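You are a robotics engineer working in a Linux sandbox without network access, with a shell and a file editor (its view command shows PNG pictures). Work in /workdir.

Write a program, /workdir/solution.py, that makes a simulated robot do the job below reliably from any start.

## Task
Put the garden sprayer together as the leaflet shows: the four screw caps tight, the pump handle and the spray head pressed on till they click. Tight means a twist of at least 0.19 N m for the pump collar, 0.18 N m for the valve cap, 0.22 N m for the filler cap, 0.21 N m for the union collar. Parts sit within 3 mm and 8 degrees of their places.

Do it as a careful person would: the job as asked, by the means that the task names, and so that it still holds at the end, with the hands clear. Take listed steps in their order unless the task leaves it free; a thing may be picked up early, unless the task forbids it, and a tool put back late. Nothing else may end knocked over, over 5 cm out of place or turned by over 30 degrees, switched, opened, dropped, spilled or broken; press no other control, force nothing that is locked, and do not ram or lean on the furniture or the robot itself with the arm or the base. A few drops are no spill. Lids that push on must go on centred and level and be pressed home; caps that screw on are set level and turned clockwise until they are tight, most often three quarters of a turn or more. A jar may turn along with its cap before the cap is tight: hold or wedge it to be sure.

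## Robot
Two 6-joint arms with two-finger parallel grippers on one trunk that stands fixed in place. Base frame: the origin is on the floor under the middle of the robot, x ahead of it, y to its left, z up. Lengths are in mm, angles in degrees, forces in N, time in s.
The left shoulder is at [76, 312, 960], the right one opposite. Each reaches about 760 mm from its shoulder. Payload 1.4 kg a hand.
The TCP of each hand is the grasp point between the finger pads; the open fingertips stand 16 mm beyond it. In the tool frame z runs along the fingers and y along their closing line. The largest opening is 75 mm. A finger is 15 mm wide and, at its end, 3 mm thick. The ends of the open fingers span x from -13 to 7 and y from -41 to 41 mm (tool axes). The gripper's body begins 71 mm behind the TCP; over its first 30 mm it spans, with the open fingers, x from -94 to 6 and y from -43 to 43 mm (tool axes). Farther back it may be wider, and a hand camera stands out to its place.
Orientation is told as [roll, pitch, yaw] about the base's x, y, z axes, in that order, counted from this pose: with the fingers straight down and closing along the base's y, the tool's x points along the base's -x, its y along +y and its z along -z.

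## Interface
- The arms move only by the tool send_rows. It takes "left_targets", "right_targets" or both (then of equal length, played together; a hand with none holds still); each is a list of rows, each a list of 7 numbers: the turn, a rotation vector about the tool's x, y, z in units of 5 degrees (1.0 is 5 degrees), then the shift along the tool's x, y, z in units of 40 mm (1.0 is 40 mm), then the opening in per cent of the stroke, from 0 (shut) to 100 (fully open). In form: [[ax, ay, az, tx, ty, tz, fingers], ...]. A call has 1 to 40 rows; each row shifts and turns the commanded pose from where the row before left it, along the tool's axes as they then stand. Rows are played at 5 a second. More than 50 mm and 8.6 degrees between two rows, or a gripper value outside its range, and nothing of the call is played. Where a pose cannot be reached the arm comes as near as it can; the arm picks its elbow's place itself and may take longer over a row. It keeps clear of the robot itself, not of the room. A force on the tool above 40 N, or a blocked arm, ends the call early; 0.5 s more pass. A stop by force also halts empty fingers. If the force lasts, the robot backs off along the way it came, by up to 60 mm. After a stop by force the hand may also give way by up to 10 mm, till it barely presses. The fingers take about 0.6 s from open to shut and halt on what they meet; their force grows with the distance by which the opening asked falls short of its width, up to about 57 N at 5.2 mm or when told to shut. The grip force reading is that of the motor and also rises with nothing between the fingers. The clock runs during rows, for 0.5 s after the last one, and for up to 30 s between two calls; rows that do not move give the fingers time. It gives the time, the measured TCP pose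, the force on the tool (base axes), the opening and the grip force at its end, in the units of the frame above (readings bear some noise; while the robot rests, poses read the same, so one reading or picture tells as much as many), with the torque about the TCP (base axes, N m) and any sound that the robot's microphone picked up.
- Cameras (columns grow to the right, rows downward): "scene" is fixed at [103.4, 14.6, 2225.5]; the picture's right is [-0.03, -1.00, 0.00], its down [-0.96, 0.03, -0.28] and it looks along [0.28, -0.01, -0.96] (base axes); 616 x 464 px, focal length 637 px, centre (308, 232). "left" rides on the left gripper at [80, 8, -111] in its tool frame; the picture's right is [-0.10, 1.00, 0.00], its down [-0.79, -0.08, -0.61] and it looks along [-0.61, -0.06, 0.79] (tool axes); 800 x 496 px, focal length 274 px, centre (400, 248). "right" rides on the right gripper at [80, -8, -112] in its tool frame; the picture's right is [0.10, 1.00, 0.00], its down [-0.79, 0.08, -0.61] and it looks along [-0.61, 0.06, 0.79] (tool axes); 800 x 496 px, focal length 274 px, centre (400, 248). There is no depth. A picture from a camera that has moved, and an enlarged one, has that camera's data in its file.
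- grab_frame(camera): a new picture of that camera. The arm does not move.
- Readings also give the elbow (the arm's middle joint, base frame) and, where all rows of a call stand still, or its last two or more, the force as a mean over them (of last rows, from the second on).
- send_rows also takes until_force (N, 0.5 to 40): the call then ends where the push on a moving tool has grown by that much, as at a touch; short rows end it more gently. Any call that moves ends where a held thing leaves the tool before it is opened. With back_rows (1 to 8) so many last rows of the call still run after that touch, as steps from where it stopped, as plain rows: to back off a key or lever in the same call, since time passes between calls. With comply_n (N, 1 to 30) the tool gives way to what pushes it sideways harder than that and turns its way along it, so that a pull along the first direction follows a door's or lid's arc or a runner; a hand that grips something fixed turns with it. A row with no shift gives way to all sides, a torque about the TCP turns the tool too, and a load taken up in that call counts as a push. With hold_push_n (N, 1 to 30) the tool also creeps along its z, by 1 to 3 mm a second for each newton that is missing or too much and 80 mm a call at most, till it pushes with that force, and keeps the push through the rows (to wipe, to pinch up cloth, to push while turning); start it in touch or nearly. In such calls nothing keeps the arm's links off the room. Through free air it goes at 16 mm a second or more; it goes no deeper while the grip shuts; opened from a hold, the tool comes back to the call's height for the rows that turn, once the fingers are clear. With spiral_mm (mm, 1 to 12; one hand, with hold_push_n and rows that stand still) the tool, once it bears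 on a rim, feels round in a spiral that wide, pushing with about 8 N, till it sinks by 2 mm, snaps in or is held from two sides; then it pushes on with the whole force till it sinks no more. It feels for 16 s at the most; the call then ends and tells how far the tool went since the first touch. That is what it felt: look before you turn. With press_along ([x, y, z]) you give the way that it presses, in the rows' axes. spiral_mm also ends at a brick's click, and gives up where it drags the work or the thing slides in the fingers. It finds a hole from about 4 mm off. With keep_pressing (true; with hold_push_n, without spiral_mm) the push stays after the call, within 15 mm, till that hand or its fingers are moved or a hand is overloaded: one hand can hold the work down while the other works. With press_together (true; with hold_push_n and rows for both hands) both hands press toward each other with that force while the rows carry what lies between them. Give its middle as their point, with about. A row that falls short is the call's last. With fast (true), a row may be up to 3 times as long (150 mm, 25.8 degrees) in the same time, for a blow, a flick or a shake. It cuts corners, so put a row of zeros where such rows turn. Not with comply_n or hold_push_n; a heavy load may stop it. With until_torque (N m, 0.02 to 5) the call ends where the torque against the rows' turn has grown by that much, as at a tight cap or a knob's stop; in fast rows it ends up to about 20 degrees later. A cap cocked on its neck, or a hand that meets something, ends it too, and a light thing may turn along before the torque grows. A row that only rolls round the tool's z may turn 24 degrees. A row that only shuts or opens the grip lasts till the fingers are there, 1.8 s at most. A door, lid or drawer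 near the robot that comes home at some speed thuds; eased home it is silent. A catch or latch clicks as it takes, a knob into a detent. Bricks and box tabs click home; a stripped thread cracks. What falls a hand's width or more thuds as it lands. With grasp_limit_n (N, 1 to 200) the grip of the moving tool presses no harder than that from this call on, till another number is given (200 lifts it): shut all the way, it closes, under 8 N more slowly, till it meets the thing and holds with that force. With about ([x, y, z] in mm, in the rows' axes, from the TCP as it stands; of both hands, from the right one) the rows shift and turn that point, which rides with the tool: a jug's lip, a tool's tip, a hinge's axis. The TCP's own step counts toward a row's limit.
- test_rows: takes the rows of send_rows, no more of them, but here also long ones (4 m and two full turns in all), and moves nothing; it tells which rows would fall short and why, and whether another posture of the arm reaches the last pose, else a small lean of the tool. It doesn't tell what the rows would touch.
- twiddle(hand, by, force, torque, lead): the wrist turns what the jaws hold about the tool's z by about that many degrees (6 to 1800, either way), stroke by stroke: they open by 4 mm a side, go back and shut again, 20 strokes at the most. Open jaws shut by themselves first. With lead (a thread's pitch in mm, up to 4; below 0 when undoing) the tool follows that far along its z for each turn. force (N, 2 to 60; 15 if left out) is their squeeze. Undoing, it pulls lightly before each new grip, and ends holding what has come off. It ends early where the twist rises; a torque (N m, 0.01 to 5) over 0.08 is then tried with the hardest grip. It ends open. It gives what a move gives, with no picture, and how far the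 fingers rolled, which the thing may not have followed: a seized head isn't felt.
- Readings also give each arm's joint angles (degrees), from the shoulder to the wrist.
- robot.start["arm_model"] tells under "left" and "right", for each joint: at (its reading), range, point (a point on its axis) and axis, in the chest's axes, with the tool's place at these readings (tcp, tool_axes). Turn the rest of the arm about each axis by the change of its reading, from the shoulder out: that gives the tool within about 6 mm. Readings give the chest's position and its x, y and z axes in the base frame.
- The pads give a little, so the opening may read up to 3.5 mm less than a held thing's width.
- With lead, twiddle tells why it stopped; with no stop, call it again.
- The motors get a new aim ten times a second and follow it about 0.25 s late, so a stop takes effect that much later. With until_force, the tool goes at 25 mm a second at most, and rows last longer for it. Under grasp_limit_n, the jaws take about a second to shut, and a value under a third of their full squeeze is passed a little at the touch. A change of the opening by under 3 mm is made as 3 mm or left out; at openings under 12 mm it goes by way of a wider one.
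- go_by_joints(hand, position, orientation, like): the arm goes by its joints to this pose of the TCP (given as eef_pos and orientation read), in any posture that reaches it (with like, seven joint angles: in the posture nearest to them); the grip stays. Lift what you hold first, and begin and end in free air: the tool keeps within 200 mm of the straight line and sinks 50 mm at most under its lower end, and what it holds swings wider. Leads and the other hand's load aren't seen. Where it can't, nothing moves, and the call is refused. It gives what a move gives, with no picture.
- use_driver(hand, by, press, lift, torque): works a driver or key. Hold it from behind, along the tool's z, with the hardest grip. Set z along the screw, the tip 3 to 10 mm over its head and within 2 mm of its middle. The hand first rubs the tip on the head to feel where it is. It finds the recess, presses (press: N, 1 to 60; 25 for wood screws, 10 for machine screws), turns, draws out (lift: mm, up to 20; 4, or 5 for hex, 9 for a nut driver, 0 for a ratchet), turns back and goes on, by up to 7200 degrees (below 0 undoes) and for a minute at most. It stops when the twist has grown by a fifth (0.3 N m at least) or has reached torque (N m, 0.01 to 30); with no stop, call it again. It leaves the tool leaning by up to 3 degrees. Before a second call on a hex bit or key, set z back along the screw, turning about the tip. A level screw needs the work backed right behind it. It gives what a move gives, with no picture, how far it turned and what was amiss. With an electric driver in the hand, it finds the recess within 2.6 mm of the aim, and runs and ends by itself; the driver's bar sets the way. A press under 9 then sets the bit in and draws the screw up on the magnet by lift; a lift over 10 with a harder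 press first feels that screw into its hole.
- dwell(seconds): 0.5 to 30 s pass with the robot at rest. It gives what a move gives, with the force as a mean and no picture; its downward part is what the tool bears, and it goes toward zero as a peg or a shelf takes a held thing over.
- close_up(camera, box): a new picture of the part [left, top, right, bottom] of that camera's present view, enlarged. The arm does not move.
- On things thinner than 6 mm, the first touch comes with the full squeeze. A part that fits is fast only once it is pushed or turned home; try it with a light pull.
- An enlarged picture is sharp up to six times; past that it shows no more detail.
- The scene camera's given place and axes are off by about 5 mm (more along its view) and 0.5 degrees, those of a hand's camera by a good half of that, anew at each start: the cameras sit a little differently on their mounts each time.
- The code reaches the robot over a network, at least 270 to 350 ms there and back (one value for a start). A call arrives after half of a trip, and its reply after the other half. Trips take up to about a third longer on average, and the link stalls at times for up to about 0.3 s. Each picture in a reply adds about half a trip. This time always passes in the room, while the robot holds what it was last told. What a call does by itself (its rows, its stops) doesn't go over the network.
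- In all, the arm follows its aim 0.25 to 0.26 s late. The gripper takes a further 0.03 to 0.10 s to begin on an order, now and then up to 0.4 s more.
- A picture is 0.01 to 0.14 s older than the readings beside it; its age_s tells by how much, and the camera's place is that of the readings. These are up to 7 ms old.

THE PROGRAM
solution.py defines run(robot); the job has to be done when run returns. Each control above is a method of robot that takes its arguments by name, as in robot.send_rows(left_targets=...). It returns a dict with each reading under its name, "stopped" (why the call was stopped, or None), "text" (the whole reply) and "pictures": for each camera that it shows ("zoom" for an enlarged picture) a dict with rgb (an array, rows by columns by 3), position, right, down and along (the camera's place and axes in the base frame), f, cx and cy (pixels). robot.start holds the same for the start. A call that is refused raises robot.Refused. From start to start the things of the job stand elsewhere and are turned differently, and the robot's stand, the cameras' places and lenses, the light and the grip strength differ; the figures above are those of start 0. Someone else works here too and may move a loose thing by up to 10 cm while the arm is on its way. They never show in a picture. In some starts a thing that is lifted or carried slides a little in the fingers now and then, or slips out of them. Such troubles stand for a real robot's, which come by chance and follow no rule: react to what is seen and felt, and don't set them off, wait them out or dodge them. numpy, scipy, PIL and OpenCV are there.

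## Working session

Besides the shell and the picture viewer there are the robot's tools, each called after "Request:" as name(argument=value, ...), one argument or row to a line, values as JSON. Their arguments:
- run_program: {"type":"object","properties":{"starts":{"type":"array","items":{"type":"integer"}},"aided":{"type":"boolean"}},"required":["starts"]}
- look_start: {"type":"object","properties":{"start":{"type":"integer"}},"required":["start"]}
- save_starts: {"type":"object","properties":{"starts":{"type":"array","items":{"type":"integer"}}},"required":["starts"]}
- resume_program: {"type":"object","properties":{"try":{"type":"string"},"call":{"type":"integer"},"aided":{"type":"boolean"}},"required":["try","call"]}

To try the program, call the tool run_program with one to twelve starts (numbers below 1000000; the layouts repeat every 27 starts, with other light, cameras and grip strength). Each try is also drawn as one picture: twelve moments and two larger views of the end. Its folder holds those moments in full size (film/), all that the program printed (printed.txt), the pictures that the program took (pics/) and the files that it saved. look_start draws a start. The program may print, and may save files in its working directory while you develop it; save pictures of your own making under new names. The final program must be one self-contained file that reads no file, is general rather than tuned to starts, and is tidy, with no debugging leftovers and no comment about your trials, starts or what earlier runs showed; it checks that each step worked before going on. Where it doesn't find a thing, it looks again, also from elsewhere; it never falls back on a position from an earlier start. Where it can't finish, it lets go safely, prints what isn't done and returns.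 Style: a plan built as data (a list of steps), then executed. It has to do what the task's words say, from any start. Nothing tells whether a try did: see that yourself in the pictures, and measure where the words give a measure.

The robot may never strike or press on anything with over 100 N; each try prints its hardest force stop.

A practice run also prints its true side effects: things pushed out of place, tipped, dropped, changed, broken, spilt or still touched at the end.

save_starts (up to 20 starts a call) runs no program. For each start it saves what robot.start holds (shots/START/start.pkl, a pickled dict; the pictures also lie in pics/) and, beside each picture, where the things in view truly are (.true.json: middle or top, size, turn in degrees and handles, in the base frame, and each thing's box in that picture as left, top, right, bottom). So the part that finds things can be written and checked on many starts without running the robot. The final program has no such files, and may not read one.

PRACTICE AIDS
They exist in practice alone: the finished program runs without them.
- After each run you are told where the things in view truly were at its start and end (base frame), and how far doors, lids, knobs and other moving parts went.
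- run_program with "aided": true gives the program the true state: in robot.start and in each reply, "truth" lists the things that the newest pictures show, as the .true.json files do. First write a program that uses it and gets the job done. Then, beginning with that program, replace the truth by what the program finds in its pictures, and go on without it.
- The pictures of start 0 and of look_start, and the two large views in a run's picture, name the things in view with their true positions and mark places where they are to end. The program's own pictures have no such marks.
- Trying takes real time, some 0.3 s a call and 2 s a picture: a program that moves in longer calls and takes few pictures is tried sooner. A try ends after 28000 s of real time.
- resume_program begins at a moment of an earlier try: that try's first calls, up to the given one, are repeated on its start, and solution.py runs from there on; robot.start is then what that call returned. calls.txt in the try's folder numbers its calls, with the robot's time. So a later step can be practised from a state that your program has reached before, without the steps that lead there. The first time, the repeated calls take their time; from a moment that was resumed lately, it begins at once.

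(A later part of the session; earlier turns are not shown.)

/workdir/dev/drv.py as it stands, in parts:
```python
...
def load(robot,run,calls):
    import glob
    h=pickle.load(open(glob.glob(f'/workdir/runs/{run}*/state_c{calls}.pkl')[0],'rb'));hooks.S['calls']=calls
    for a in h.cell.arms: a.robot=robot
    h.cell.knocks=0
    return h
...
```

```bash
cd /workdir; cat src/g_arm.py; cat src/f_shapes.py
```

```text
from f_shapes import *
from hooks import log, draw, S  #D

# --------------------------------------------------------------------------------------
# One arm: its readings, its rows and its camera
# --------------------------------------------------------------------------------------


class Trouble(Exception):
    """A step did not go as it should."""


def camera_pose(picture):
    axes = np.column_stack([picture["right"], picture["down"], picture["along"]])
    return pose(picture["position"], Rotation.from_matrix(axes).as_matrix())


class Arm:
    """Poses given to an arm and told by it are true ones, in the bench's frame.

    Friction keeps each motor short of its aim by a band, on the side that it came from, the
    load adds a lag, and the link trails the motor by the gear's play. The arm keeps track of
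    all three, and aims beyond the posture that is wanted.
    """

    BANDS = np.array([0.04, 0.11, 0.09, 0.66, 0.51, 0.50])
    BANDS_PER_LEAN = np.array([0, 0.0043, 0, 0, 0, 0])
    PLAY = np.array([0.12, 0.06, 0.02, 0.01, 0.075, 0.045])

    def __init__(self, robot, side, bench):
        self.robot, self.side = robot, side
        start = robot.start
        self.chain = Chain(start["arm_model"][side], np.array(start["chest position"], float))
        self.read(start)
        self.angles = self.motors
        self.first_picture = start["pictures"][side]
        self.mount = inv(self.told) @ camera_pose(self.first_picture)
        self.calibration = Calibration(self.chain, self.mount, bench)
        self.aim, self.lag, self.unsure = self.angles.copy(), np.zeros(6), 9.0
        self.asked, self.heard, self.adrift = STROKE, "", True
        self.load, self.in_hand, self.grasp, self.least_opening, self.way_out = None, np.eye(4), None, 0.0, None
        self.nudge = np.eye(4)

    def read(self, reply):
        def mine(name):
            return np.array(reply[f"{self.side}_{name}"], float)
        turn = Rotation.from_euler("xyz", mine("orientation"), degrees=True).as_matrix()
        self.told = pose(mine("eef_pos"), turn @ TOOL_DOWN)
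        self.motors = self.chain.angles(self.told)
        self.opening = float(mine("gripper_width"))
        self.joint_readings = mine("joint angles").tolist()
        self.force, self.moment = mine("contact_force"), mine("moment")

    # ---- where it is

    def tools(self, angles):
        return self.nudge @ self.calibration.camera(angles) @ inv(self.mount)

    @property
    def tool(self):
        return self.tools(self.angles)

    @property
    def camera(self):
        return self.tool @ self.mount

    def postures(self, tools):
        """Angles for an array of tool poses, and how far each is from the arm's limits."""
        flanges = inv(self.nudge) @ np.asarray(tools) @ self.mount @ inv(self.calibration.mount())
        return self.calibration.postures(flanges)

    def posture(self, tool):
        return self.postures(tool[None])[0][0]

    def locate(self, camera):
        """Takes the camera's pose as seen, for the moves near the present posture."""
        self.nudge = camera @ inv(self.calibration.camera(self.angles))
        if self.load:
            self.load.pose = self.tool @ self.in_hand

    def take(self, part, grasp):
        """Takes note of a part that the fingers have shut on, and so have centred or squashed."""
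        self.load, self.grasp, self.in_hand, part.state = part, grasp, inv(self.tool) @ part.pose, "held"
        self.in_hand[1, 3] -= apply(self.in_hand, grasp.point)[1]
        self.least_opening = self.opening - min(0.5 * self.opening, 8.0)
        if part.soft:
            line = self.in_hand[1, :3]
            part.solids[0].place = pose(rotation=np.eye(3) - (1 - (self.opening + 0.5) / grasp.width) * np.outer(line, line))

    def unload(self):
        self.load.solids[0].place = np.eye(4)
        self.load.lose()
        self.load = None

    def hold(self, place):
        """Takes the load's pose as seen."""
        self.load.pose, self.in_hand = place, inv(self.tool) @ place

    def link_balls(self, angles):
        """Balls that fill the links, for an array of postures."""
        joints = self.chain.frames(angles + self.calibration.values[:6])[0]
        joints = joints + self.calibration.values[6:9] - self.calibration.bench
        balls = [np.concatenate([joints[:, link] + share * (joints[:, link + 1] - joints[:, link]),
                                 np.full((len(joints), 1), radius)], 1)
                 for link, shares, radius in ((1, (0.3, 0.55, 0.8), 55), (2, np.linspace(0, 1, 7), 46), (3, (0.5,), 42))
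                 for share in shares]
        return np.stack(balls, 1)

    def balls(self, angles, opening):
        """Balls that fill the hand and the links, for an array of postures."""
        hand, tools = hand_balls(opening), self.tools(angles)
        centres = hand[:, :3] @ np.swapaxes(tools[:, :3, :3], 1, 2) + tools[:, None, :3, 3]
        hands = np.concatenate([centres, np.broadcast_to(hand[:, 3:], centres.shape[:2] + (1,))], 2)
        return np.concatenate([hands, self.link_balls(angles)], 1)

    def blinds(self, angles=None, opening=None):
        """The hand and the links, as things that hide others."""
        angles = self.angles if angles is None else angles
        links = self.link_balls(angles[None])[0, :, :3]
        tubes = [Lathe([(0, -35), (38, -35), (38, length + 35), (0, length + 35)], axis_pose(a, b - a))
                 for a, b in ((links[0], links[3]), (links[3], links[9]), (links[9], links[10]))
                 for length in [np.linalg.norm(b - a)]]
        solids = hand_solids(self.opening if opening is None else opening)
        return [Thing("hand", solids, self.tools(angles), crisp=False), Thing("links", tubes, crisp=False)]

    # ---- moving

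    def bands(self, angles):
        return self.BANDS + self.BANDS_PER_LEAN * max(angles[1], 0)

    def aims(self, postures, openings):
        """Aims that take the joints through the postures, with the fingers' openings.

        Also tells in which sense each joint moves last, and from where.
        """
        aims, widths, now, sense, origin = [self.aim], [], self.angles, np.zeros(6), self.angles
        for wanted, opening in zip(postures, openings):
            aim = aims[-1]
            if wanted is not None:
                moved = np.abs(wanted - now) > 0.02 + 0.15 * self.BANDS
                origin = np.where(moved & (np.sign(wanted - now) != sense), now, origin)
                sense, now = np.where(moved, np.sign(wanted - now), sense), np.where(moved, wanted, now)
                aim = now + self.lag + (self.bands(now) + self.PLAY) * sense
            distance, turn = gap(*self.chain.tool(np.array([aims[-1], aim])))
            count = 1 + int(max(distance / 42, turn / 7.5))
            aims += list(np.linspace(aims[-1], aim, count + 1)[1:])
            widths += [opening] * count
        return np.array(aims), widths, sense, origin

    def play(self, postures, openings=None, touching=False, **options):
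        """Moves through the postures; None holds still. Tells why it was stopped, if it was."""
        openings = [self.asked] * len(postures) if openings is None else openings
        aims, widths, sense, origin = self.aims(postures, openings)
        tools = self.chain.tool(aims)
        steps = np.linalg.inv(tools[:-1]) @ tools[1:]
        rows = np.column_stack([np.degrees(rotvec(steps[:, :3, :3])) / 5, steps[:, :3, 3] / 40,
                                100 * np.clip(np.array(widths) / STROKE, 0, 1)]).round(7)
        before, self.heard = self.told, ""
        for first in range(0, len(rows), 40):
            reply = self.robot.send_rows(**{self.side + "_targets": rows[first:first + 40].tolist()}, **options)
            self.read(reply)
            self.heard += reply["text"]
            halted = reply["stopped"] or ("out of reach" in reply["text"] and "out of reach")
            if halted:
                if self.load:
                    self.read(self.robot.dwell(seconds=1.0))
                break
        self.angles = np.clip(origin, self.motors - self.PLAY, self.motors + self.PLAY)
        if self.load:
            self.load.pose = self.tool @ self.in_hand
        self.aim, self.asked = aims[-1], widths[-1]
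        if halted:
            self.aim, self.adrift = self.motors + self.lag, True
        elif not touching and sense.any():
            self.learn_lag(sense, gap(before, self.told)[0])
        if self.load and self.opening < self.least_opening:
            name = self.load.name
            self.unload()
            raise Trouble(f"the {name} has slipped out of the fingers")
        return halted

    def learn_lag(self, sense, distance):
        """Each move ends with some scatter, so the lag is averaged over those at one place.

        A stop resets the robot's commanded pose; the next free move shows where that lies.
        """
        behind, bands = self.aim - self.motors - self.lag, self.bands(self.motors)
        surplus = behind - np.where(sense, bands * sense, np.clip(behind, -bands, bands))
        if self.adrift or np.abs(surplus).max() > 1.5:
            self.aim, self.adrift = self.aim - surplus, True
            return
        self.unsure += 0.03 + (distance / 60) ** 2 + 4 * (np.abs(surplus).max() > 0.8)
        gain = self.unsure / (self.unsure + 1)
        self.lag, self.unsure = np.clip(self.lag + gain * surplus, -1.2, 1.2), gain

    def resync(self):
        """Sets the robot's commanded pose anew, to where the arm is."""
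        turn = Rotation.from_matrix(self.told[:3, :3] @ TOOL_DOWN).as_euler("xyz", degrees=True)
        aim = self.motors
        try:
            self.read(self.robot.go_by_joints(hand=self.side, position=self.told[:3, 3].tolist(),
                                              orientation=turn.tolist(), like=self.joint_readings))
        except self.robot.Refused as refusal:
            log("resync refused", refusal)  #D
            return
        self.aim, self.lag, self.unsure, self.adrift = aim, np.zeros(6), 9.0, False

    def line(self, tool, pace, start=None):
        """Postures along the straight line to a tool pose, pace mm apart at the most."""
        start = self.tool if start is None else start
        distance, turn = gap(start, tool)
        count = 1 + int(max(distance / pace, turn / min(6.0, pace / 2)))
        postures, slack = self.postures([blend(start, tool, (i + 1) / count) for i in range(count)])
        if slack.min() < -0.5:
            raise Trouble(f"the {self.side} arm can't reach that far")
        return list(postures)

    def slide(self, tool, pace=10.0, **options):
        return self.play(self.line(tool, pace) + [None], **options)

    def approach(self, tool, run_up, point=None, within=0.8, tries=4):
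        """Comes to a pose by a run-up, again and again till a point of it is near enough.

        The joints' friction is then alike each time, and the same when the move goes on.
        """
        point = tool[:3, 3] if point is None else point
        for _ in range(tries):
            start = shifted(tool, run_up)
            self.play(self.line(start, 7.0) + self.line(tool, 3.5, start) + [None])
            miss = apply(self.tool @ inv(tool), point) - point
            log("   approach", miss, gap(self.tool, tool)[1], self.aim - self.motors)  #D
            if np.linalg.norm(miss * [1, 1, 0.5]) < within:
                return

    def upright_at(self, spot, height):
        """The tool pose that puts the held part upright over a spot, with its foot at a height."""
        foot = self.load.pose[:3, 3]
        return shifted(turned(self.tool, swing(self.load.axis, UP), foot), [*spot[:2], height] - foot)

    def hover(self, spot, height):
        self.approach(self.upright_at(spot, height), 9 * UP, spot + UP * height, 0.7)

    def wiggle(self, tool, radius):
        """Moves round a pose in a spiral, and back to it."""
        turns = np.linspace(0, 4 * np.pi, 25)
        radii = radius * np.interp(turns, [0, 2 * np.pi, 3.6 * np.pi, 4 * np.pi], [0.3, 0.8, 1, 0])
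        tools = [shifted(tool, [r * np.cos(a), r * np.sin(a), 0]) for r, a in zip(radii, turns)]
        self.play(list(self.postures(tools)[0]) + [None], touching=True)

    def swing_round(self, start, spot, first, last, pitch=0.0):
        """Postures that turn the tool clockwise round a spot, from one angle to another."""
        angles = np.linspace(first, last, 2 + int(abs(last - first) / 6))
        return list(self.postures([shifted(turned(start, -np.radians(a) * UP, spot), -UP * pitch * a / 360)
                                   for a in angles[1:]])[0])

    def twist(self, spot):
        """The torque, in N m, that the hand meets against a clockwise turn round a spot."""
        return self.moment[2] + np.cross(self.tool[:3, 3] - spot, self.force)[2] / 1000

    def grip(self, opening, **options):
        return self.play([None] * 2, [opening] * 2, **options)

    # ---- looking

    def look(self, point=None, field=None, others=()):
        """A view: the whole picture, or one that shows field mm (its height) round a point."""
        if point is None:
            picture = self.robot.grab_frame(camera=self.side)["pictures"][self.side]
        else:
            whole = View(self.first_picture, self.camera)
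            middle, depth = whole.project(point)
            size = whole.size * np.clip(field * whole.f / depth / whole.size[1], 1 / 6, 1)
            corner = np.clip(middle - size / 2, 0, whole.size - size)
            frame = [int(v) for v in (*corner, *(corner + size))]
            picture = self.robot.close_up(camera=self.side, box=frame)["pictures"]["zoom"]
        view = View(picture, self.camera, self.blinds() + list(others))
        for blind in view.blinds:
            eye = apply(inv(blind.pose), view.eye[None])
            blind.solids = [solid for solid in blind.solids if solid.distance(eye)[0] > 15]
        return view
from e_calib import *

# --------------------------------------------------------------------------------------
# The bench, in its own frame
# --------------------------------------------------------------------------------------

TABLE, BOARD, TANK_TOP = 750.0, 762.0, 837.7
BOARD_X, BOARD_Y = (-214.6, 300.0), (-319.7, 319.7)
NECKS = {"pump": (0.0, 0.0), "valve": (42.0, 76.0), "filler": (-30.0, 76.0), "union": (0.0, -76.0)}
STANDS = {"rod": (60.0, 195.0, BOARD), "barrel": (60.0, 265.0, BOARD), "dip tube": (60.0, -190.0, BOARD)}


def block(xs, ys, zs, rounding=0.0):
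    return Hull(box(xs, ys, zs, rounding))


def post(x, y, radius, low, high):
    return Lathe([(0, low), (radius, low), (radius, high), (0, high)], pose([x, y, 0]))


def bored_block(xs, ys, top, holes):
    """A block on the board that stands for one with holes, given as (x, y, radius)."""
    rims = [[(x + r * np.cos(a), y + r * np.sin(a), top) for a in (turn, turn + np.pi / 8)]
            for x, y, r in holes for turn in np.arange(16) * np.pi / 8]
    return [block(xs, ys, (BOARD, top)), Lines(rims, UP, CREASE)]


def neck(name, radius, top, inside):
    outline = [(inside[-1][0], 832), (radius, 832), (radius, top - 1.2), (radius - 1.2, top)]
    return Lathe(outline + [(r, top - depth) for r, depth in inside], pose([*NECKS[name], 0]))


def make_bench():
    lean = np.radians(30.0)
    sheet = pose([104.5, -0.25, 766.1], np.column_stack(
        [[0, -1, 0], [np.sin(lean), 0, np.cos(lean)], [-np.cos(lean), 0, np.sin(lean)]]))
    rows = (8.7, 95.6, 183.4, 270.5)
    frames = ([[(u, rows[0], 0), (u, rows[3], 0)] for u in (-201, -101, 201)]
              + [[(u, rows[1], 0), (u, rows[3], 0)] for u in (0, 101)]
              + [[(50.5, rows[0], 0), (50.5, rows[1], 0)]]
              + [[(-201, v, 0), (201, v, 0)] for v in rows])
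    prop = [(x, y, z) for y in (-205, 205) for x, z in ((112, BOARD), (330, BOARD), (256, 1022))]
    return [
        Thing("tank", [block((-70, 70), (-105, 105), (BOARD, TANK_TOP), 9.0)]),
        Thing("necks", [neck("pump", 23.3, 855, [(21, 0), (21, 3), (16.85, 3)]),
                        neck("valve", 11.5, 855, [(9.2, 0), (8.1, 1.1)]),
                        neck("filler", 17.5, 853, [(15, 0), (13.8, 1.2)]),
                        neck("union", 11.5, 855, [(7.05, 0), (5.55, 1.5)])]),
        Thing("leaflet", [block((-210.1, 210.1), (1.6, 301.6), (-0.5, 0)), Lines(frames, UP, PRINTED)], sheet),
        Thing("stands", bored_block((32.2, 87.8), (171, 292.7), 779.9, [(60, 195, 13.3), (60, 265, 17)])
              + [block((42.4, 77.6), (-266.8, -173.6), (BOARD, 771.5)),
                 block((47.4, 72.6), (-202.6, -177.6), (771.5, 796))]),
        Thing("cleats", [block((-84.8, -71), (-69.7, 69.7), (BOARD, 785.6))]
              + [block((-39.8, 39.8), (side * 106, side * 120), (BOARD, 785.6)) for side in (1, -1)]),
        Thing("pegs", [block((-165, -135), (93, 123), (BOARD, 772)),
                       post(-149.6, 58.5, 3, BOARD, 773), post(-47, -205, 3, BOARD, 773)], crisp=False),
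        Thing("board", [block(BOARD_X, BOARD_Y, (TABLE, BOARD))]),
        Thing("table", [block((-400, 500), (-900, 900), (600, TABLE))], crisp=False),
        Thing("prop", [Hull(prop)], crisp=False),
    ]


def make_surroundings(bench):
    """Room to keep out of: the robot's stand, and what lies on the tables beside the board."""
    return Thing("surroundings", [block((-400 - bench[0], 170 - bench[0]), (-900, 900), (0, 905)),
                                  block((-400, 500), (500, 900), (TABLE, 830)),
                                  block((-400, 500), (-900, -500), (TABLE, 800)),
                                  block((0, 500), (-900, -520), (TABLE, 1080))], crisp=False)


# --------------------------------------------------------------------------------------
# The sprayer's parts. Each has its origin at its foot and its z up, as it is when fitted.
# --------------------------------------------------------------------------------------


def cap_outline(radius, height, inner, hole, chamfer=1.2):
    return [(inner, 0), (radius, 0), (radius, height - chamfer), (radius - chamfer, height),
            (hole, height), (hole, height - 4), (inner, height - 4)]


OUTLINES = {
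    "sieve": [(0, 0), (11.1, 0), (13.1, 2), (13.1, 34.3), (17.1, 34.3), (17.1, 43), (10.2, 43), (10.2, 4), (0, 4)],
    "seal": [(16.9, 0), (20.3, 0), (20.3, 12), (16.9, 12)],
    "pin": [(0, 0), (7.5, 0), (7.5, 6), (3, 6), (3, 47.1), (2.1, 48), (0, 48)],
    "dip tube": [(0, 0), (4, 0), (5, 1), (5, 86.2), (11, 86.2), (11, 99), (7.6, 99), (6.4, 97.8), (6.4, 88), (0, 88)],
    "spring": [(4.3, 0), (6.2, 0), (6.2, 19.7), (4.3, 19.7)],
    "barrel": [(0, 0), (14, 0), (16.2, 2.2), (16.2, 84.2), (22.9, 84.2), (22.9, 92.8), (14.4, 92.8), (13, 91.4),
               (13, 5), (0, 5)],
    "riser": [(0, 0), (5, 0), (6, 1), (6, 10.2), (10.6, 10.2), (10.6, 13.2), (9.8, 14), (5.5, 14), (5.5, 61),
              (4.3, 62.2), (0, 62.2)],
    "rod": [(0, 0), (11.3, 0), (12.4, 1.1), (12.4, 10), (4.9, 10), (4.9, 139), (3.9, 140), (0, 140)],
    "bush": [(5.4, 0), (12.45, 0), (12.45, 8.3), (18.9, 8.3), (18.9, 17), (5.4, 17)],
    "filler cap": cap_outline(21.95, 24.1, 18.2, 0, 1.4),
    "valve cap": cap_outline(15.9, 26.1, 12.2, 3.5, 1.0),
    "union collar": cap_outline(16.45, 32.4, 12.2, 6.2, 1.0),
    "pump collar": cap_outline(28.85, 43, 24.2, 7.4),
    "handle": [(0, 18), (5.2, 18), (5.2, 1.5), (6.7, 0), (11.95, 0), (11.95, 16.8), (19.6, 16.8), (21.95, 19.1),
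               (21.95, 26.1), (17.95, 30.1), (0, 30.1)],
    "head": [(0, 20), (5.8, 20), (5.8, 1.5), (7.3, 0), (13, 0), (13, 39), (10, 42.1), (0, 42.1)],
}
NOZZLE = [(0, 8), (6.05, 8), (6.05, 50.2), (7.9, 50.2), (7.9, 61.1), (5, 64.1), (0, 64.1)]
NOZZLE_PLACE = axis_pose([0, 0, 29.1], [1, 0, 0])


COLOURS = {"sieve": "blue", "seal": "black", "pin": "red", "dip tube": "white", "spring": "steel",
           "barrel": "white", "riser": "brass", "rod": "grey", "bush": "yellow", "filler cap": "black",
           "valve cap": "red", "union collar": "green", "pump collar": "green", "handle": "black",
           "head": "orange"}


def resting_turns(points, symmetric):
    """The turns with which a body of such points lies still on a level top."""
    count = 181 if symmetric else 3000
    polar = np.linspace(0, np.pi, count) if symmetric else np.arccos(np.linspace(1, -1, count))
    bearing = np.arange(count) * (0 if symmetric else 2.39996)
    downs = np.column_stack([np.sin(polar) * np.cos(bearing), np.sin(polar) * np.sin(bearing), -np.cos(polar)])
    heights = ((points - points.mean(0)) @ downs.T).max(0)
    lowest = [down for down, height in zip(downs, heights) if height <= heights[downs @ down > 0.99].min()]
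    if all(abs(down[2]) > 0.2 for down in lowest):
        lowest.append(np.array([1.0, 0, 0]))
    return [axis_pose([0, 0, 0], -down)[:3, :3].T for down in lowest]


def spread_out(points, count):
    """Some of the points, far from each other."""
    chosen, far = [], np.full(len(points), np.inf)
    for _ in range(count):
        chosen.append(points[np.argmax(far)])
        far = np.minimum(far, np.linalg.norm(points - chosen[-1], axis=1))
    return np.array(chosen)


class Part(Thing):
    """A part of the sprayer. Its state is "lost", "loose", "held" or "fitted"."""

    def __init__(self, name):
        solids = [Lathe(OUTLINES[name])]
        self.round = name != "head"
        super().__init__(name, solids if self.round else solids + [Lathe(NOZZLE, NOZZLE_PLACE)])
        self.state, self.home, self.clear_height = "lost", None, None
        self.placed = self.known = self.trusted = self.amiss = self.clicked = self.fast = False
        self.reversible, self.soft = name in ("seal", "spring"), name == "seal"
        self.crispness = 0.35 if name == "spring" else 0.52
        self.height, self.radius = solids[0].high, solids[0].radius
        self.skin = np.concatenate([solid.surface(4.0) for solid in self.solids])
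        self.middle = (self.skin.min(0) + self.skin.max(0)) / 2
        self.size = np.linalg.norm(self.skin - self.middle, axis=1).max()
        self.rests, self.outposts = resting_turns(self.skin, self.round), spread_out(self.skin, 48)

    def lose(self):
        self.state, self.known = "lost", False

    def near_home(self):
        return np.linalg.norm((self.pose - self.home)[:2, 3]) < 25

    def laid(self, turn, spot):
        """The pose with this turn in which it lies on a level top, with its middle over a spot."""
        place = pose(spot - turn @ self.middle, turn)
        return shifted(place, UP * (spot[2] - apply(place, self.skin)[:, 2].min()))

    def reversed(self, place):
        """The pose in which it lies end for end."""
        return place @ pose(UP * self.height, np.diag([1.0, -1, -1]))

    def play(self):
        """The ways in which it may sit off its place when it is fitted."""
        return twists(self.pose[:3, 3], [0.6, 0.6, 0.3], [0.6, 0.6, 0])

    @property
    def centre(self):
        return apply(self.pose, self.middle)

    @property
    def axis(self):
        return self.pose[:3, 2]


# --------------------------------------------------------------------------------------
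# The hand, in the tool's frame
# --------------------------------------------------------------------------------------

STROKE = 75.0


def finger_section(z):
    """The back and front x of a finger at a height, and its inner and outer y from the pad."""
    back = np.interp(-z, [-16, -13, 20, 38, 50, 66], [-6, -7, -40, -62, -88, -96])
    return back, 8.0, max(0.0, -z / 25), np.interp(-z, [-16, 15, 56], [2.8, 6.5, 24.5])


def finger_balls():
    balls = []
    for z in (14.6, 11, 7, 2, -4, -11, -19, -28, -39, -52):
        back, front, inner, outer = finger_section(z)
        radius = (outer - inner) / 2
        count = 2 + int((front - back - 2 * radius) / max(4.5, 1.5 * radius))
        balls += [(x, inner + radius, z, radius) for x in np.linspace(back + radius, front - radius, count)]
    return np.array(balls + [(x, 14, -65, 11) for x in (-86, -65, -44, -23, -2)])


FINGER_BALLS = finger_balls()
PALM_BALLS = np.array([(x, y, -79, 14) for x in np.linspace(-84, -4, 5) for y in np.linspace(-31, 31, 4)]
                      + [(-44, 0, z, 32) for z in (-108, -135, -162, -188)] + [(-84, 0, -100, 22)]
                      + [(x, 0, -124, 12) for x in (0, 20, 40, 60)] + [(85, 0, -122, 25)], float)


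def hand_balls(opening):
    """Balls (x, y, z, radius) that fill the hand."""
    finger = FINGER_BALLS + [0, opening / 2, 0, 0]
    return np.vstack([finger, finger * [1, -1, 1, 1], PALM_BALLS])


def hand_solids(opening):
    def piece(side, heights):
        return Hull([(x, side * (opening / 2 + y), z) for z in heights
                     for x in finger_section(z)[:2] for y in finger_section(z)[2:]])
    return ([piece(side, heights) for side in (1, -1) for heights in ((13.5, -15), (-15, -38), (-38, -56, -72))]
            + [block((-96, 9), (-44, 44), (-90, -65)), post(-44, 0, 31, -200, -88), block((0, 100), (-18, 18), (-140, -116))])


def finger_outline(opening):
    """The fingers' edges that the hand's own camera sees against the background."""
    lines = [[(7.7, 2.15, 9.8), (8.4, 5.97, -14.2)], [(8.5, 9.23, -23.2), (9.7, 20.73, -53.2)],
             [(6.7, 0.2, 12.8), (6.7, 2.0, 12.8)]]
    if opening > 50:
        lines.append([(-8.3, -0.33, 9.8), (-45.3, 2.49, -26.2)])
    lines = np.array(lines) + [0, opening / 2, 0]
    return Thing("fingers", [Lines(np.vstack([lines, lines * [1, -1, 1]]), [1, 0, 0], OUTLINE)])
```

```bash
cd /workdir; cat src/h_cell.py; cat src/hooks.py dev/drv.py
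```

```text
from g_arm import *
from scipy.spatial.distance import cdist
from hooks import log, draw  #D

# --------------------------------------------------------------------------------------
# The workcell: both arms at the bench, the room that they have, and what they see
# --------------------------------------------------------------------------------------


def search(views, things, ways, members, others=(), count=4000):
    """Finds things from far off. The members (the views, or the things) move in the given ways."""
    random = np.random.default_rng(0)
    cameras_move = views[0] in members
    edges = [[Edges(view, thing, list(things) + list(others), 14 if cameras_move else 9)
              for thing in things if thing.crisp] for view in views]
    edges = [(view, group) for view, group in zip(views, edges) if sum(map(len, group))]
    centre = members[0].pose[:3, 3]
    guesses = random.normal(size=(count, ways.shape[1])) * 1.1
    for blur, keep, jitter in ((7, 60, 0.25), (3.5, 20, 0.1), (2, 2, 0)):
        moves = moves_of((-1 if cameras_move else 1) * guesses @ ways.T, centre)
        scores = sum(likeness(view, group, moves, blur) / len(edges) for view, group in edges)
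        best = guesses[np.argsort(0.002 * np.sum(guesses ** 2, 1) - scores)[:keep]]
        guesses = np.vstack([best] + [best + jitter * random.normal(size=best.shape) * random.random((keep, 1))
                                      for _ in range(1500 // keep)])
    move = moves_of(best[:1] @ ways.T, centre)[0]
    for member in members:
        member.pose = move @ member.pose


def find_bench(robot):
    """Where the tank stands in the base frame, from the scene camera."""
    picture = robot.start["pictures"]["scene"]
    for _ in range(3):
        best = 0.0, None
        for x, y in ((x, y) for y in (-70, 60, -200, 190) for x in (540, 440, 640)):
            things = make_bench()
            view = View(picture, shifted(camera_pose(picture), [-x, -y, 0]))
            search([view], things, twists(view.eye, [40, 50, 0], 0), [view])
            fit = Fit([view], things, [([view], twists(view.eye, 10, 0.5))], (12, 6), step=4)
            best = max(best, (fit.support()[0], view), key=lambda found: found[0])
            if best[0] > 0.7:
                break
        if best[0] > 0.35:
            centre = np.array([0, 0, TANK_TOP])
            return (apply(camera_pose(picture) @ inv(best[1].pose), centre) - centre) * [1, 1, 0]
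        picture = robot.grab_frame(camera="scene")["pictures"]["scene"]
    raise Trouble("the sprayer's bench isn't in sight")


class Cell:
    APART = 30.0

    def __init__(self, robot):
        origin = find_bench(robot)
        self.bench = make_bench()
        self.surroundings = make_surroundings(origin)
        self.parts = {name: Part(name) for name in OUTLINES}
        self.arms = [Arm(robot, side, origin) for side in ("left", "right")]
        self.unseen = Thing("unseen", [block((-260, 200), (-480, 480), (TABLE, 905))], crisp=False)
        self.random, self.wary, self.knocks = np.random.default_rng(1), True, 0

    def other(self, arm):
        return self.arms[arm is self.arms[0]]

    def things(self, *without):
        return self.bench + [p for p in self.parts.values() if p.state != "lost" and p not in without]

    # ---- room to move

    def clearance(self, arm, postures, opening=None, load=None, without=(), alone=False, enough=25.0):
        """The room that an arm has in each of the postures, with a load (part, pose in the hand)."""
        postures = np.atleast_2d(postures)
        balls = arm.balls(postures, arm.opening if opening is None else opening)
        if load:
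            skin = apply(load[1], load[0].skin[::1 + len(load[0].skin) // 150])
            tools = arm.tools(postures)
            skin = skin @ np.swapaxes(tools[:, :3, :3], 1, 2) + tools[:, None, :3, 3]
            balls = np.concatenate([np.pad(skin, ((0, 0), (0, 0), (0, 1))), balls], 1)
            without = (*without, load[0])
        centres, radii = balls[..., :3].reshape(-1, 3), balls[..., 3].ravel()
        room = radii + enough
        unseen = [self.unseen] * self.wary
        for thing in self.things(*without) + unseen:
            room = np.minimum(room, thing.distance(centres, radii + enough))
        hand = np.tile(np.arange(balls.shape[1]) < balls.shape[1] - 11, len(balls))
        room[hand] = np.minimum(room[hand], self.surroundings.distance(centres[hand], radii[hand] + enough))
        room = room - radii
        if not alone:
            other = self.other(arm)
            theirs = other.balls(other.angles[None], other.opening)[0]
            near = np.nonzero(cdist(centres, theirs[-60:, :3]).min(1) < 190)[0]
            apart = (cdist(centres[near], theirs[:, :3]) - theirs[:, 3]).min(1) - radii[near]
            room[near] = np.minimum(room[near], apart - self.APART)
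        return room.reshape(len(postures), -1).min(1)

    def between(self, arm, a, b, pace):
        """Postures from a to b along a straight line of the joints, pace mm apart at the most."""
        tools = arm.chain.tool(np.linspace(a, b, 9))
        length = sum(max(distance, 3 * turn) for distance, turn in map(gap, tools, tools[1:]))
        return np.linspace(a, b, 2 + int(length / pace))[1:]

    def route(self, arm, goal, margin):
        """Corners of a way through free air to a posture, or None."""
        load = (arm.load, arm.in_hand) if arm.load else None
        ends = np.array([arm.angles, goal])
        at_ends = self.clearance(arm, ends, load=load, enough=margin + 1)

        def free(a, b):
            way = self.between(arm, a, b, 12.0)
            away = np.abs(way[:, None] - ends).max(2)
            needed = np.minimum(margin, np.min(at_ends - 1 + 0.8 * away, axis=1))
            return all((self.clearance(arm, way[i::3], load=load, enough=margin + 1) >= needed[i::3]).all()
                       for i in range(min(3, len(way))))

        if free(*ends):
            return [goal]
        trees = [[[ends[0]]], [[goal]]]
        low, high = arm.chain.limits[:, 0] + 6, arm.chain.limits[:, 1] - 6
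        low[2] = 12
        for attempt in range(400):
            grown, facing = trees[attempt % 2], trees[1 - attempt % 2]
            stem = grown[self.random.integers(len(grown))] if attempt > 20 else grown[0]
            shift = self.random.normal(size=3) * 40 + UP * self.random.uniform(0, 120)
            tip = arm.posture(shifted(arm.tools(stem[-1]), shift))
            tip += self.random.random() * (ends[1 - attempt % 2] - tip) * 0.4 * (attempt % 4 > 1)
            tip = np.clip(tip + self.random.normal(size=6) * min(attempt, 60) / 4, low, high)
            if not free(stem[-1], tip):
                continue
            grown.append(stem + [tip])
            for branch in sorted(facing, key=lambda way: np.abs(way[-1] - tip).max())[:2]:
                if free(tip, branch[-1]):
                    corners = (grown[-1] + branch[::-1])[::-1 if attempt % 2 else 1]
                    for i in range(len(corners) - 2, 0, -1):
                        if free(corners[i - 1], corners[i + 1]):
                            del corners[i]
                    return corners[1:]
        return None

    def travel(self, arm, tool, margin=15.0, opening=None):
        """Moves an arm through free air to a pose; the fingers go to the opening at its end."""
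        arm.nudge = np.eye(4)
        for _ in range(3):
            if arm.adrift:
                arm.resync()
            corners = self.route(arm, arm.posture(tool), margin)
            if corners is None:
                raise Trouble(f"the {arm.side} arm has no free way")
            postures = []
            for a, b in zip([arm.angles] + corners, corners):
                count = len(self.between(arm, a, b, 18.0 if arm.load else 26.0)) + 1
                shares = (1 - np.cos(np.linspace(0, np.pi, count + 1)[1:])) / 2
                postures += list(a + shares[:, None] * (b - a)) + [b]
            openings = [arm.asked] * (len(postures) - 1) + [arm.asked if opening is None else opening] * 2
            stopped = arm.play(postures + [None], openings)
            log("travel", arm.side, len(corners), len(postures), np.round(gap(arm.tool, tool), 2), stopped)  #D
            if not stopped and gap(arm.tool, tool)[0] < 10:
                return
            if "force on the tool" in str(stopped):
                self.knocks += 1
                break
        raise Trouble(f"the {arm.side} arm doesn't get where it should")

    def park(self, arm):
        """Takes an arm out of the way, to above its own base."""
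        home = np.array([15.0 if arm.side == "left" else -15.0, -5, 100, 60, 0, 0])
        if np.abs(arm.angles - home).max() > 10:
            self.travel(arm, arm.tools(home))

    # ---- seeing

    def viewpoint(self, arm, target, cost, room=25.0, keep_off=None, sights=None, raised=0.42):
        """A tool pose from which the arm's camera sees the target, with the least cost.

        The cost is a function of the directions of sight, the distances and the postures.
        """
        count, random = 3000, self.random
        bearing, dip = random.uniform(-np.pi, np.pi, count), np.radians(random.uniform(5, 85, count))
        sight = np.column_stack([np.cos(dip) * np.cos(bearing), np.cos(dip) * np.sin(bearing), -np.sin(dip)])
        side = np.column_stack([-np.sin(bearing), np.cos(bearing), 0 * dip])
        cameras = np.stack([side, np.cross(sight, side), sight], -1)
        cameras = (cameras @ rot(np.outer(random.uniform(-0.9, 0.9, count), UP))
                   @ rot(np.column_stack([random.uniform(-0.12, 0.12, count) - raised, random.uniform(-0.3, 0.3, count), 0 * dip])))
        distance = random.uniform(220, 400, count)
        tools = np.tile(np.eye(4), (count, 1, 1))
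        tools[:, :3, :3], tools[:, :3, 3] = cameras, target - sight * distance[:, None]
        tools = tools @ inv(arm.mount)
        postures, slack = arm.postures(tools)
        costs = cost(sight, distance, postures) + np.abs(postures - arm.angles).max(1) / 300
        sights = np.array([target]) if sights is None else sights
        hiding = self.things() + self.other(arm).blinds() if keep_off is None else keep_off[1]
        best = 0.0, None
        for batch in np.array_split([i for i in np.argsort(costs) if slack[i] > 8][:400], 20):
            if not len(batch):
                break
            for i in batch[self.clearance(arm, postures[batch], alone=keep_off is not None, enough=room + 1) > room]:
                if keep_off and self.nearest(arm, postures[i], keep_off[0]) < room + self.APART:
                    continue
                eye = (tools[i] @ arm.mount)[:3, 3]
                near = sights + (12 if keep_off is None else 2) * unit(eye - sights)
                seen = 1 - np.any([thing.hides(eye, near) for thing in hiding], axis=0).mean()
                best = max(best, (seen - costs[i] / 4 + 100, tools[i]), key=lambda found: found[0])
                if best[0] >= 101 - costs[i] / 4:
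                    return best[1]
        if best[1] is None:
            raise Trouble(f"the {arm.side} arm has no place to look from")
        return best[1]

    def nearest(self, arm, posture, balls):
        mine = arm.balls(posture[None], arm.opening)[0]
        return (cdist(mine[:, :3], balls[:, :3]) - balls[:, 3] - mine[:, 3:]).min()

    def landmarks(self):
        return self.bench + [p for p in self.parts.values() if p.state == "fitted" and p.known]

    def fit(self, views, freedoms, reaches, sought=()):
        """Fits to the landmarks, which have some play, and to the sought things."""
        marks = [thing for thing in self.landmarks() if thing not in sought]
        poses = [thing.pose for thing in marks]
        plays = [([t for t in self.bench if t.name not in ("tank", "necks")], twists(UP * BOARD, [0.7, 0.7, 0], [0, 0, 0.3]))]
        plays += [([part], part.play()) for part in marks[len(self.bench):]]
        shown = marks + list(sought)
        fit = Fit(views, shown, freedoms + plays, reaches, [t for t in self.things() if t not in shown])
        for thing, before in zip(marks, poses):
            thing.pose = before
        return fit

    def orient(self, arm):
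        """Finds where an arm is by a whole picture, if that shows enough of the bench."""
        view = arm.look(others=self.other(arm).blinds())
        ways, expected = arm.calibration.doubt(arm.angles), view.pose
        fit = self.fit([view], [([view], ways)], (8, 3, 1.5))
        if fit.support()[0] < 0.55 and fit.support()[1] > 60:
            view.pose = expected
            ways = np.hstack([ways, twists(view.eye, 5, 0.7)])
            search([view], self.bench, ways, [view])
            fit = self.fit([view], [([view], arm.calibration.doubt(arm.angles) * 2)], (6, 3, 1.5))
        log("  orient", arm.side, fit.support(), gap(expected, view.pose))  #D
        draw(fit)  #D
        if fit.support()[0] > 0.45:
            arm.calibration.learn(arm.angles, view.pose, fit.knowledge(view))
            arm.locate(view.pose)

    def observe(self, shots, sought):
        """Takes pictures and finds the cameras in them, then each sought part, then all at once.

        A shot is an arm, a point and the field round it; a sought part comes with its ways.
        """
        arms = [arm for arm, _, _ in shots]
        views = [arm.look(point, field, self.other(arm).blinds()) for arm, point, field in shots]
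        cameras = [([view] + [arm.load] * bool(arm.load), twists(view.eye, 0.7, 0.15)) for arm, view in zip(arms, views)]
        self.fit(views, cameras, (2.5, 1.2))
        for part, ways in sought:
            others = self.things(part)
            moves = ways[:3] + np.cross(ways[3:].T, apply(part.pose, part.skin[::20])[:, None]).transpose(0, 2, 1)
            reach = 2.5 * np.linalg.norm(moves, ord=2, axis=(1, 2)).max()
            if reach > 4:
                search(views, [part], ways, [part], others, 3000)
            Fit(views, [part], [([part], ways * min(1.0, 4 / reach))], (min(reach, 3.5), 1.5), others)
        fit = self.fit(views, cameras + [([part], ways) for part, ways in sought], (1.2, 0.8), [p for p, _ in sought])
        for arm, view in zip(arms, views):
            place = arm.load and arm.load.pose
            arm.locate(view.pose)
            if arm.load:
                arm.hold(place)
        draw(fit)  #D
        return fit

    def calibrate(self, arm):
        """Finds the camera on the hand by the fingers, and the arm at the bench by a few views."""
        middle, seen, views = np.array([20.0, 0, 830]), [], []
        for attempt in range(9):
            def cost(sight, distance, postures):
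                novelty = sum(np.exp(-np.sum((postures - old)[:, 3:] ** 2, 1) / 2500) for old in seen)
                return novelty + np.abs(sight[:, 2] + 0.75) + np.abs(distance - 330) / 300 + np.maximum(0.4 - sight[:, 0], 0)
            room = 25 if seen else 45
            self.travel(arm, self.viewpoint(arm, middle, cost, room), room - 5, STROKE)
            if not arm.calibration.mount_sights:
                self.find_fingers(arm)
            view = arm.look(middle, 420, self.other(arm).blinds())
            ways = arm.calibration.doubt(arm.angles)
            search([view], self.bench, ways, [view])
            Fit([view], self.bench, [([view], ways / 2)], (8, 4))
            fit = Fit([view], self.bench, [([view], ways)], (2, 1.2))
            log("calibrate", arm.side, fit.support(), np.round(gap(view.pose, arm.camera), 2))  #D
            draw(fit)  #D
            if fit.support()[0] > 0.5:
                arm.calibration.learn(arm.angles, view.pose, fit.knowledge(view))
                seen.append(arm.angles)
                views.append(view)
            if len(seen) >= 3 and arm.calibration.mount_sights:
                log(arm.calibration.values)  #D
                return views
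        raise Trouble(f"the {arm.side} hand's camera doesn't find the bench")

    def scan(self, arm, target, field, earlier):
        """A view of a place on the bench, from elsewhere than the earlier views."""
        def cost(sight, distance, postures):
            sameness = sum(np.exp(12 * (sight @ unit(target - view.eye) - 1)) for view in earlier)
            return sameness / 1.5 + np.abs(sight[:, 2] + 0.82) + np.abs(distance - 290) / 300
        self.travel(arm, self.viewpoint(arm, target, cost, raised=0.25), opening=STROKE)
        self.orient(arm)
        return arm.look(target, field, self.other(arm).blinds())

    def find_fingers(self, arm):
        view = arm.look(apply(arm.tool, [0, 0, -15]), 110)
        view.blinds, fingers = [], finger_outline(arm.opening)
        for shift in [np.zeros(3), *(4 * self.random.normal(size=(20, 3)))]:
            view.pose = shifted(arm.calibration.given_mount, shift)
            fit = Fit([view], [fingers], [([view], twists(view.eye, 3.0, 0.3))], (7, 3, 1.5, 0.8), step=3)
            log("fingers", fit.support(), view.eye - arm.calibration.given_mount[:3, 3])  #D
            if fit.support()[0] > 0.85:
                knowledge, scatter = fit.knowledge(view), np.array([0.7] * 3 + [0.005] * 3) ** 2
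                arm.calibration.learn_mount(view.pose, np.linalg.solve(np.eye(6) + knowledge * scatter, knowledge))
                arm.mount = view.pose
                return
"""Development only: logging and overlays."""
import time, numpy as np, cv2, os
np.set_printoptions(precision=2, suppress=True, linewidth=220, legacy='1.25')
S=dict(t0=time.time(),n=0,calls=0,f=None,draw=True,data=[],hook=lambda *a:None)
def log(*a):
    if S['f'] is None: S['f']=open('log.txt','a')
    print('[%4.0f %3.0f c%d]'%(time.time()-S['t0'],time.process_time(),S['calls']),*[round(x,2) if isinstance(x,float) else x for x in a],file=S['f'],flush=True)
def draw(fit,tag=''):
    if not S['draw']: return
    ims=[]
    for v in fit.views:
        im=(255*(v.rgb/255.)**.75).astype('u1')
        for g,h in zip(fit.groups,fit.hits):
            if g.view is v:
                for p,k in zip(g.pixels.astype(int),h): im[max(p[1]-1,0):p[1]+1,max(p[0]-1,0):p[0]+1]=(0,255,0) if k else (255,0,255)
        ims.append(cv2.resize(im,(800,496)))
    ims+=[0*ims[0]]*(len(ims)%2 if len(ims)>1 else 0)
    im=ims[0] if len(ims)==1 else np.vstack([np.hstack(ims[i:i+2]) for i in range(0,len(ims),2)])
    os.makedirs('dbg',exist_ok=True);S['n']+=1
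    cv2.imwrite('dbg/%03d.jpg'%S['n'],im[...,::-1],[cv2.IMWRITE_JPEG_QUALITY,88]);log('  pic',S['n'],tag)
class Counted:
    def __init__(s,r): s.r=r;s.start=r.start;s.Refused=r.Refused
    def __getattr__(s,n):
        f=getattr(s.r,n)
        def g(**k):
            S['calls']+=1;r=f(**k);S['last']=r
            odd=[l for l in r.get('text','').split('\n') if l and not l.startswith(('left_','right_','time_s','chest','left joints allow','stops so far','right joints allow'))]
            if odd and n not in('close_up','grab_frame'): log('  TEXT',' | '.join(odd)[:400])
            return r
        return g
    def __getstate__(s): return {}
    def __setstate__(s,d): pass
import sys,pickle; sys.path.insert(0,'/workdir/src')
from m_plan import *
import m_plan,hooks
NAME={'sieve':'filler sieve','seal':'neck seal','pin':'valve pin','spring':'valve spring','barrel':'pump barrel','riser':'brass riser','rod':'piston rod','bush':'guide bush','handle':'pump handle','head':'spray head'}
def hook(h,step):
    k=PLAN.index(step);log('STEP',k,step)
    if hooks.S.get('save'): pickle.dump(h,open(f'state_c{hooks.S["calls"]}.pkl','wb'))
    if k>hooks.S.get('until',99): raise SystemExit
hooks.S['hook']=hook
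def load(robot,run,calls):
    import glob
    h=pickle.load(open(glob.glob(f'/workdir/runs/{run}*/state_c{calls}.pkl')[0],'rb'));hooks.S['calls']=calls
    for a in h.cell.arms: a.robot=robot
    h.cell.knocks=0
    return h
def go(robot,draw=False,until=99,resume=None):
    robot=hooks.Counted(robot);hooks.S.update(draw=draw,save=True,until=until)
    try:
        if resume:
            h=load(robot,*resume);carry_out(h);[h.cell.park(a) for a in h.cell.arms];print([str(s) for s in left_to_do(h)])
        else: m_plan.run(robot)
    except SystemExit: pass
    log('END')
```

```bash
cd /workdir; ls; ls shots/2 shots/2/pics; python - <<'E'
import json,glob
for f in sorted(glob.glob('shots/2/pics/*scene*.true.json')):
    d=json.load(open(f))
    for t in (d if isinstance(d,list) else d.get('things',d)):
        print(json.dumps(t)[:330])
E
ls *.png *.jpg notes* 2>/dev/null; ls runs/026_start2 | head -30
```

```text
dev
mont.py
pics
runs
shots
solution.py
src
start0
shots/2:
pics
start.pkl

shots/2/pics:
000_left.json
000_left.png
000_left.true.json
000_right.json
000_right.png
000_right.true.json
000_scene.json
000_scene.png
000_scene.true.json
{"name": "neck seal", "centre": [390.0, 118.0, 768.0], "size": [41.0, 41.0, 12.0], "yaw": -114.0, "tilt": 0, "foot_top_z": [762.0, 774.0], "box": [226, 197, 249, 220]}
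{"name": "pump barrel", "centre": [722.0, 182.0, 808.0], "size": [46.0, 46.0, 93.0], "yaw": -117.0, "tilt": 0, "foot_top_z": [762.0, 855.0], "box": [339, 48, 364, 91]}
{"name": "piston rod", "centre": [660.0, 62.0, 832.0], "size": [25.0, 25.0, 140.0], "yaw": -90.0, "tilt": 0, "foot_top_z": [762.0, 902.0], "box": [359, 109, 375, 148]}
{"name": "guide bush", "centre": [519.0, 36.0, 770.0], "size": [38.0, 38.0, 17.0], "yaw": 161.0, "tilt": 0, "foot_top_z": [762.0, 779.0], "box": [308, 187, 327, 198]}
{"name": "valve pin", "centre": [448.0, 127.0, 786.0], "size": [15.0, 15.0, 48.0], "yaw": -22.0, "tilt": 0, "foot_top_z": [762.0, 810.0], "box": [255, 177, 263, 191]}
{"name": "valve spring", "centre": [408.0, 25.0, 772.0], "size": [13.0, 13.0, 20.0], "yaw": 131.0, "tilt": 0, "foot_top_z": [762.0, 782.0]}
{"name": "filler sieve", "centre": [409.0, -188.0, 783.0], "size": [34.0, 34.0, 43.0], "yaw": 19.0, "tilt": 0, "foot_top_z": [762.0, 805.0], "box": [345, 317, 365, 336]}
{"name": "dip tube", "centre": [660.0, -323.0, 811.0], "size": [22.0, 22.0, 99.0], "yaw": -90.0, "tilt": 0, "foot_top_z": [762.0, 861.0], "box": [510, 279, 533, 296]}
{"name": "brass riser", "centre": [480.0, -118.0, 793.0], "size": [21.0, 21.0, 62.0], "yaw": -87.0, "tilt": 0, "foot_top_z": [762.0, 824.0], "box": [351, 263, 363, 278]}
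{"name": "pump collar", "centre": [575.0, 132.0, 783.0], "size": [58.0, 58.0, 43.0], "yaw": -90.0, "tilt": 0, "foot_top_z": [762.0, 805.0], "box": [293, 122, 324, 159]}
{"name": "pump handle", "centre": [477.0, 184.0, 777.0], "size": [44.0, 44.0, 30.0], "yaw": 94.0, "tilt": 0, "foot_top_z": [762.0, 792.0], "box": [239, 141, 263, 164]}
{"name": "valve cap", "centre": [464.0, 35.0, 775.0], "size": [32.0, 32.0, 26.0], "yaw": 100.0, "tilt": 0, "foot_top_z": [762.0, 788.0], "box": [287, 205, 304, 226]}
{"name": "filler cap", "centre": [467.0, -249.0, 774.0], "size": [44.0, 44.0, 24.0], "yaw": 2.0, "tilt": 0, "foot_top_z": [762.0, 786.0], "box": [388, 320, 415, 346]}
{"name": "union collar", "centre": [497.0, -348.0, 778.0], "size": [33.0, 33.0, 32.0], "yaw": 42.0, "tilt": 0, "foot_top_z": [762.0, 794.0], "box": [442, 355, 465, 376]}
{"name": "spray head", "centre": [396.0, -311.0, 773.0], "size": [77.0, 26.0, 42.0], "yaw": 68.0, "tilt": 90, "foot_top_z": [757.0, 789.0], "box": [386, 364, 415, 414]}
{"name": "sprayer tank", "centre": [600.0, -133.0, 809.0], "size": [210.0, 140.0, 94.0], "yaw": -90.0, "tilt": 0, "foot_top_z": [762.0, 856.0], "box": [352, 163, 486, 303]}
calls.txt
dbg
film
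film.png
log.txt
pics
printed.txt
solution.py
state_c1090.pkl
state_c1219.pkl
state_c1241.pkl
state_c1270.pkl
state_c874.pkl
state_c931.pkl
state_c939.pkl
state_c958.pkl
state_c978.pkl
```

```bash
cd /workdir; ls pics start0/pics; cat runs/026_start2/calls.txt | tail -5; tail -40 runs/026_start2/log.txt | cut -c1-220; ls runs/026_start2/pics | tail; ls runs/026_start2/film
```

```text
pics:

start0/pics:
000_left.json
000_left.png
000_right.json
000_right.png
000_scene.json
000_scene.png
1289 3055.0 s close_up
1290 3090.3 s send_rows
1291 3090.6 s grab_frame
1292 3091.4 s close_up
1293 3097.3 s send_rows
[1734 376 c1269]   orient right (0.8798449612403101, 258) (1.2977826540500639, 0.10757973711904774)
[1734 376 c1269]   pic 119 
[1735 377 c1270]   pic 120 
[1735 377 c1270]   look head (0.33636363636363636, 110) [ 2.11 -0.46  2.5 ] 0.93 nudge (1.191305250263724, 0.1092859660258256)
[1735 377 c1270] TROUBLE fit the head : the head isn't where it was
[1735 377 c1270] STEP 17 fit the head
[1738 377 c1271] travel right 1 19 [0.79 0.64] False
[1738 377 c1271] inspect head [-219. -228.  765.]
[1741 378 c1272] travel right 2 31 [0.95 0.91] False
[1741 378 c1273]   orient right (0.7562724014336918, 279) (0.38181302786422594, 0.2573417962279285)
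[1741 378 c1273]   pic 121 
[1744 378 c1275] travel right 2 22 [1.76 0.54] False
[1745 378 c1276]   orient right (0.8012820512820513, 312) (0.9319288694782641, 0.31324862663610653)
[1745 378 c1276]   pic 122 
[1746 378 c1277] sweep [-159.  -15.  762.] 1.1687671
[1747 378 c1278] travel right 1 8 [1.96 0.34] False
[1747 379 c1279]   orient right (0.7836879432624113, 282) (0.9428635953750455, 0.285311966867852)
[1747 379 c1279]   pic 123 
[1748 379 c1280] sweep [-135.  -15.  762.] 0.27368024
[1749 379 c1281] travel right 1 10 [2.53 0.36] False
[1750 379 c1282]   orient right (0.9032258064516129, 372) (1.4938490541169782, 0.14980562086181273)
[1750 379 c1282]   pic 124 
[1752 380 c1283]   finding head [  52.46 -165.6   775.2 ] 45.49 [4.69 0.11 0.85 0.  ] False
[1752 380 c1283] inspect head [  65.28 -157.83  777.  ]
[1753 380 c1284] travel right 1 15 [2.63 0.15] False
[1754 380 c1285]   orient right (0.803030303030303, 396) (0.6997027157661108, 0.17715455432700547)
[1754 380 c1285]   pic 125 
[1758 381 c1287] travel right 2 30 [1.65 0.38] False
[1758 381 c1288]   orient right (0.8442622950819673, 244) (1.182180028139082, 0.18358712636741553)
[1758 381 c1288]   pic 126 
[1760 382 c1289]   finding head [  39.68 -159.85  779.48] 90.43 [19.18  0.09  0.77 47.64] True
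[1865 486 c1289] head right (0.0, 6.05, -60, 39.0, 16, 6.0) 1.37 28 [  2.79  56.52  52.08  42.11  -3.25 -36.22]
[1876 486 c1290] travel right 2 16 [5.81 0.41] False
[1877 487 c1291]   orient right (0.9106529209621993, 291) (0.7686162104941441, 0.15910706848007247)
[1877 487 c1291]   pic 127 
[1878 487 c1292]   pic 128 
[1878 487 c1292]   look head (0.2900763358778626, 131) [-13.41   5.48  -0.94] 3.17 nudge (0.43965469878925983, 0.32807099013691676)
[1878 487 c1292] TROUBLE fit the head : the head isn't where it was
[1880 488 c1293] travel right 1 19 [3.9 0.2] False
[1880 488 c1293] END
991_zoom.json
991_zoom.png
992_zoom.json
992_zoom.png
993_zoom.json
993_zoom.png
994_zoom.json
994_zoom.png
995_zoom.json
995_zoom.png
00_1223s.png
01_1357s.png
02_1429s.png
03_1587s.png
04_1760s.png
05_1856s.png
06_2058s.png
07_2167s.png
08_2407s.png
09_2698s.png
10_2843s.png
11_3097s.png
```

View /workdir/start0/pics/000_scene.png

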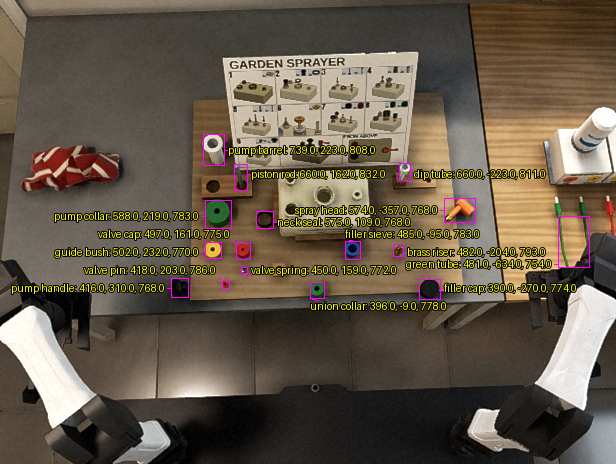

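```bash
cd /workdir; ls runs | head -20; ls runs/001*/pics runs/002*/pics runs/003*/pics 2>/dev/null | head -80; ls runs/026_start2/dbg | head -40 | tr '\n' ' '; ls runs/027* 2>/dev/null
```

```text
001_start0
004_start0
005_start13
005_start28
005_start30
006_start57
007_start1
008_start1
009_start1
010_start54
010_start58
010_start59
010_start64
010_start71
010_start72
010_start73
010_start75
010_start76
010_start77
010_start78
runs/001_start0/pics:
000_left.json
000_left.png
000_right.json
000_right.png
000_scene.json
000_scene.png
001_zoom.json
001_zoom.png
002_zoom.json
002_zoom.png
003_zoom.json
003_zoom.png
004_zoom.json
004_zoom.png
005_zoom.json
005_zoom.png
006_zoom.json
006_zoom.png
007_zoom.json
007_zoom.png
008_zoom.json
008_zoom.png
009_zoom.json
009_zoom.png
011_zoom.json
011_zoom.png
001.jpg 002.jpg 003.jpg 004.jpg 005.jpg 006.jpg 007.jpg 008.jpg 009.jpg 010.jpg 011.jpg 012.jpg 013.jpg 014.jpg 015.jpg 016.jpg 017.jpg 018.jpg 019.jpg 020.jpg 021.jpg 022.jpg 023.jpg 024.jpg 025.jpg 026.jpg 027.jpg 028.jpg 029.jpg 030.jpg 031.jpg 032.jpg 033.jpg 034.jpg 035.jpg 036.jpg 037.jpg 038.jpg 039.jpg 040.jpg 
```

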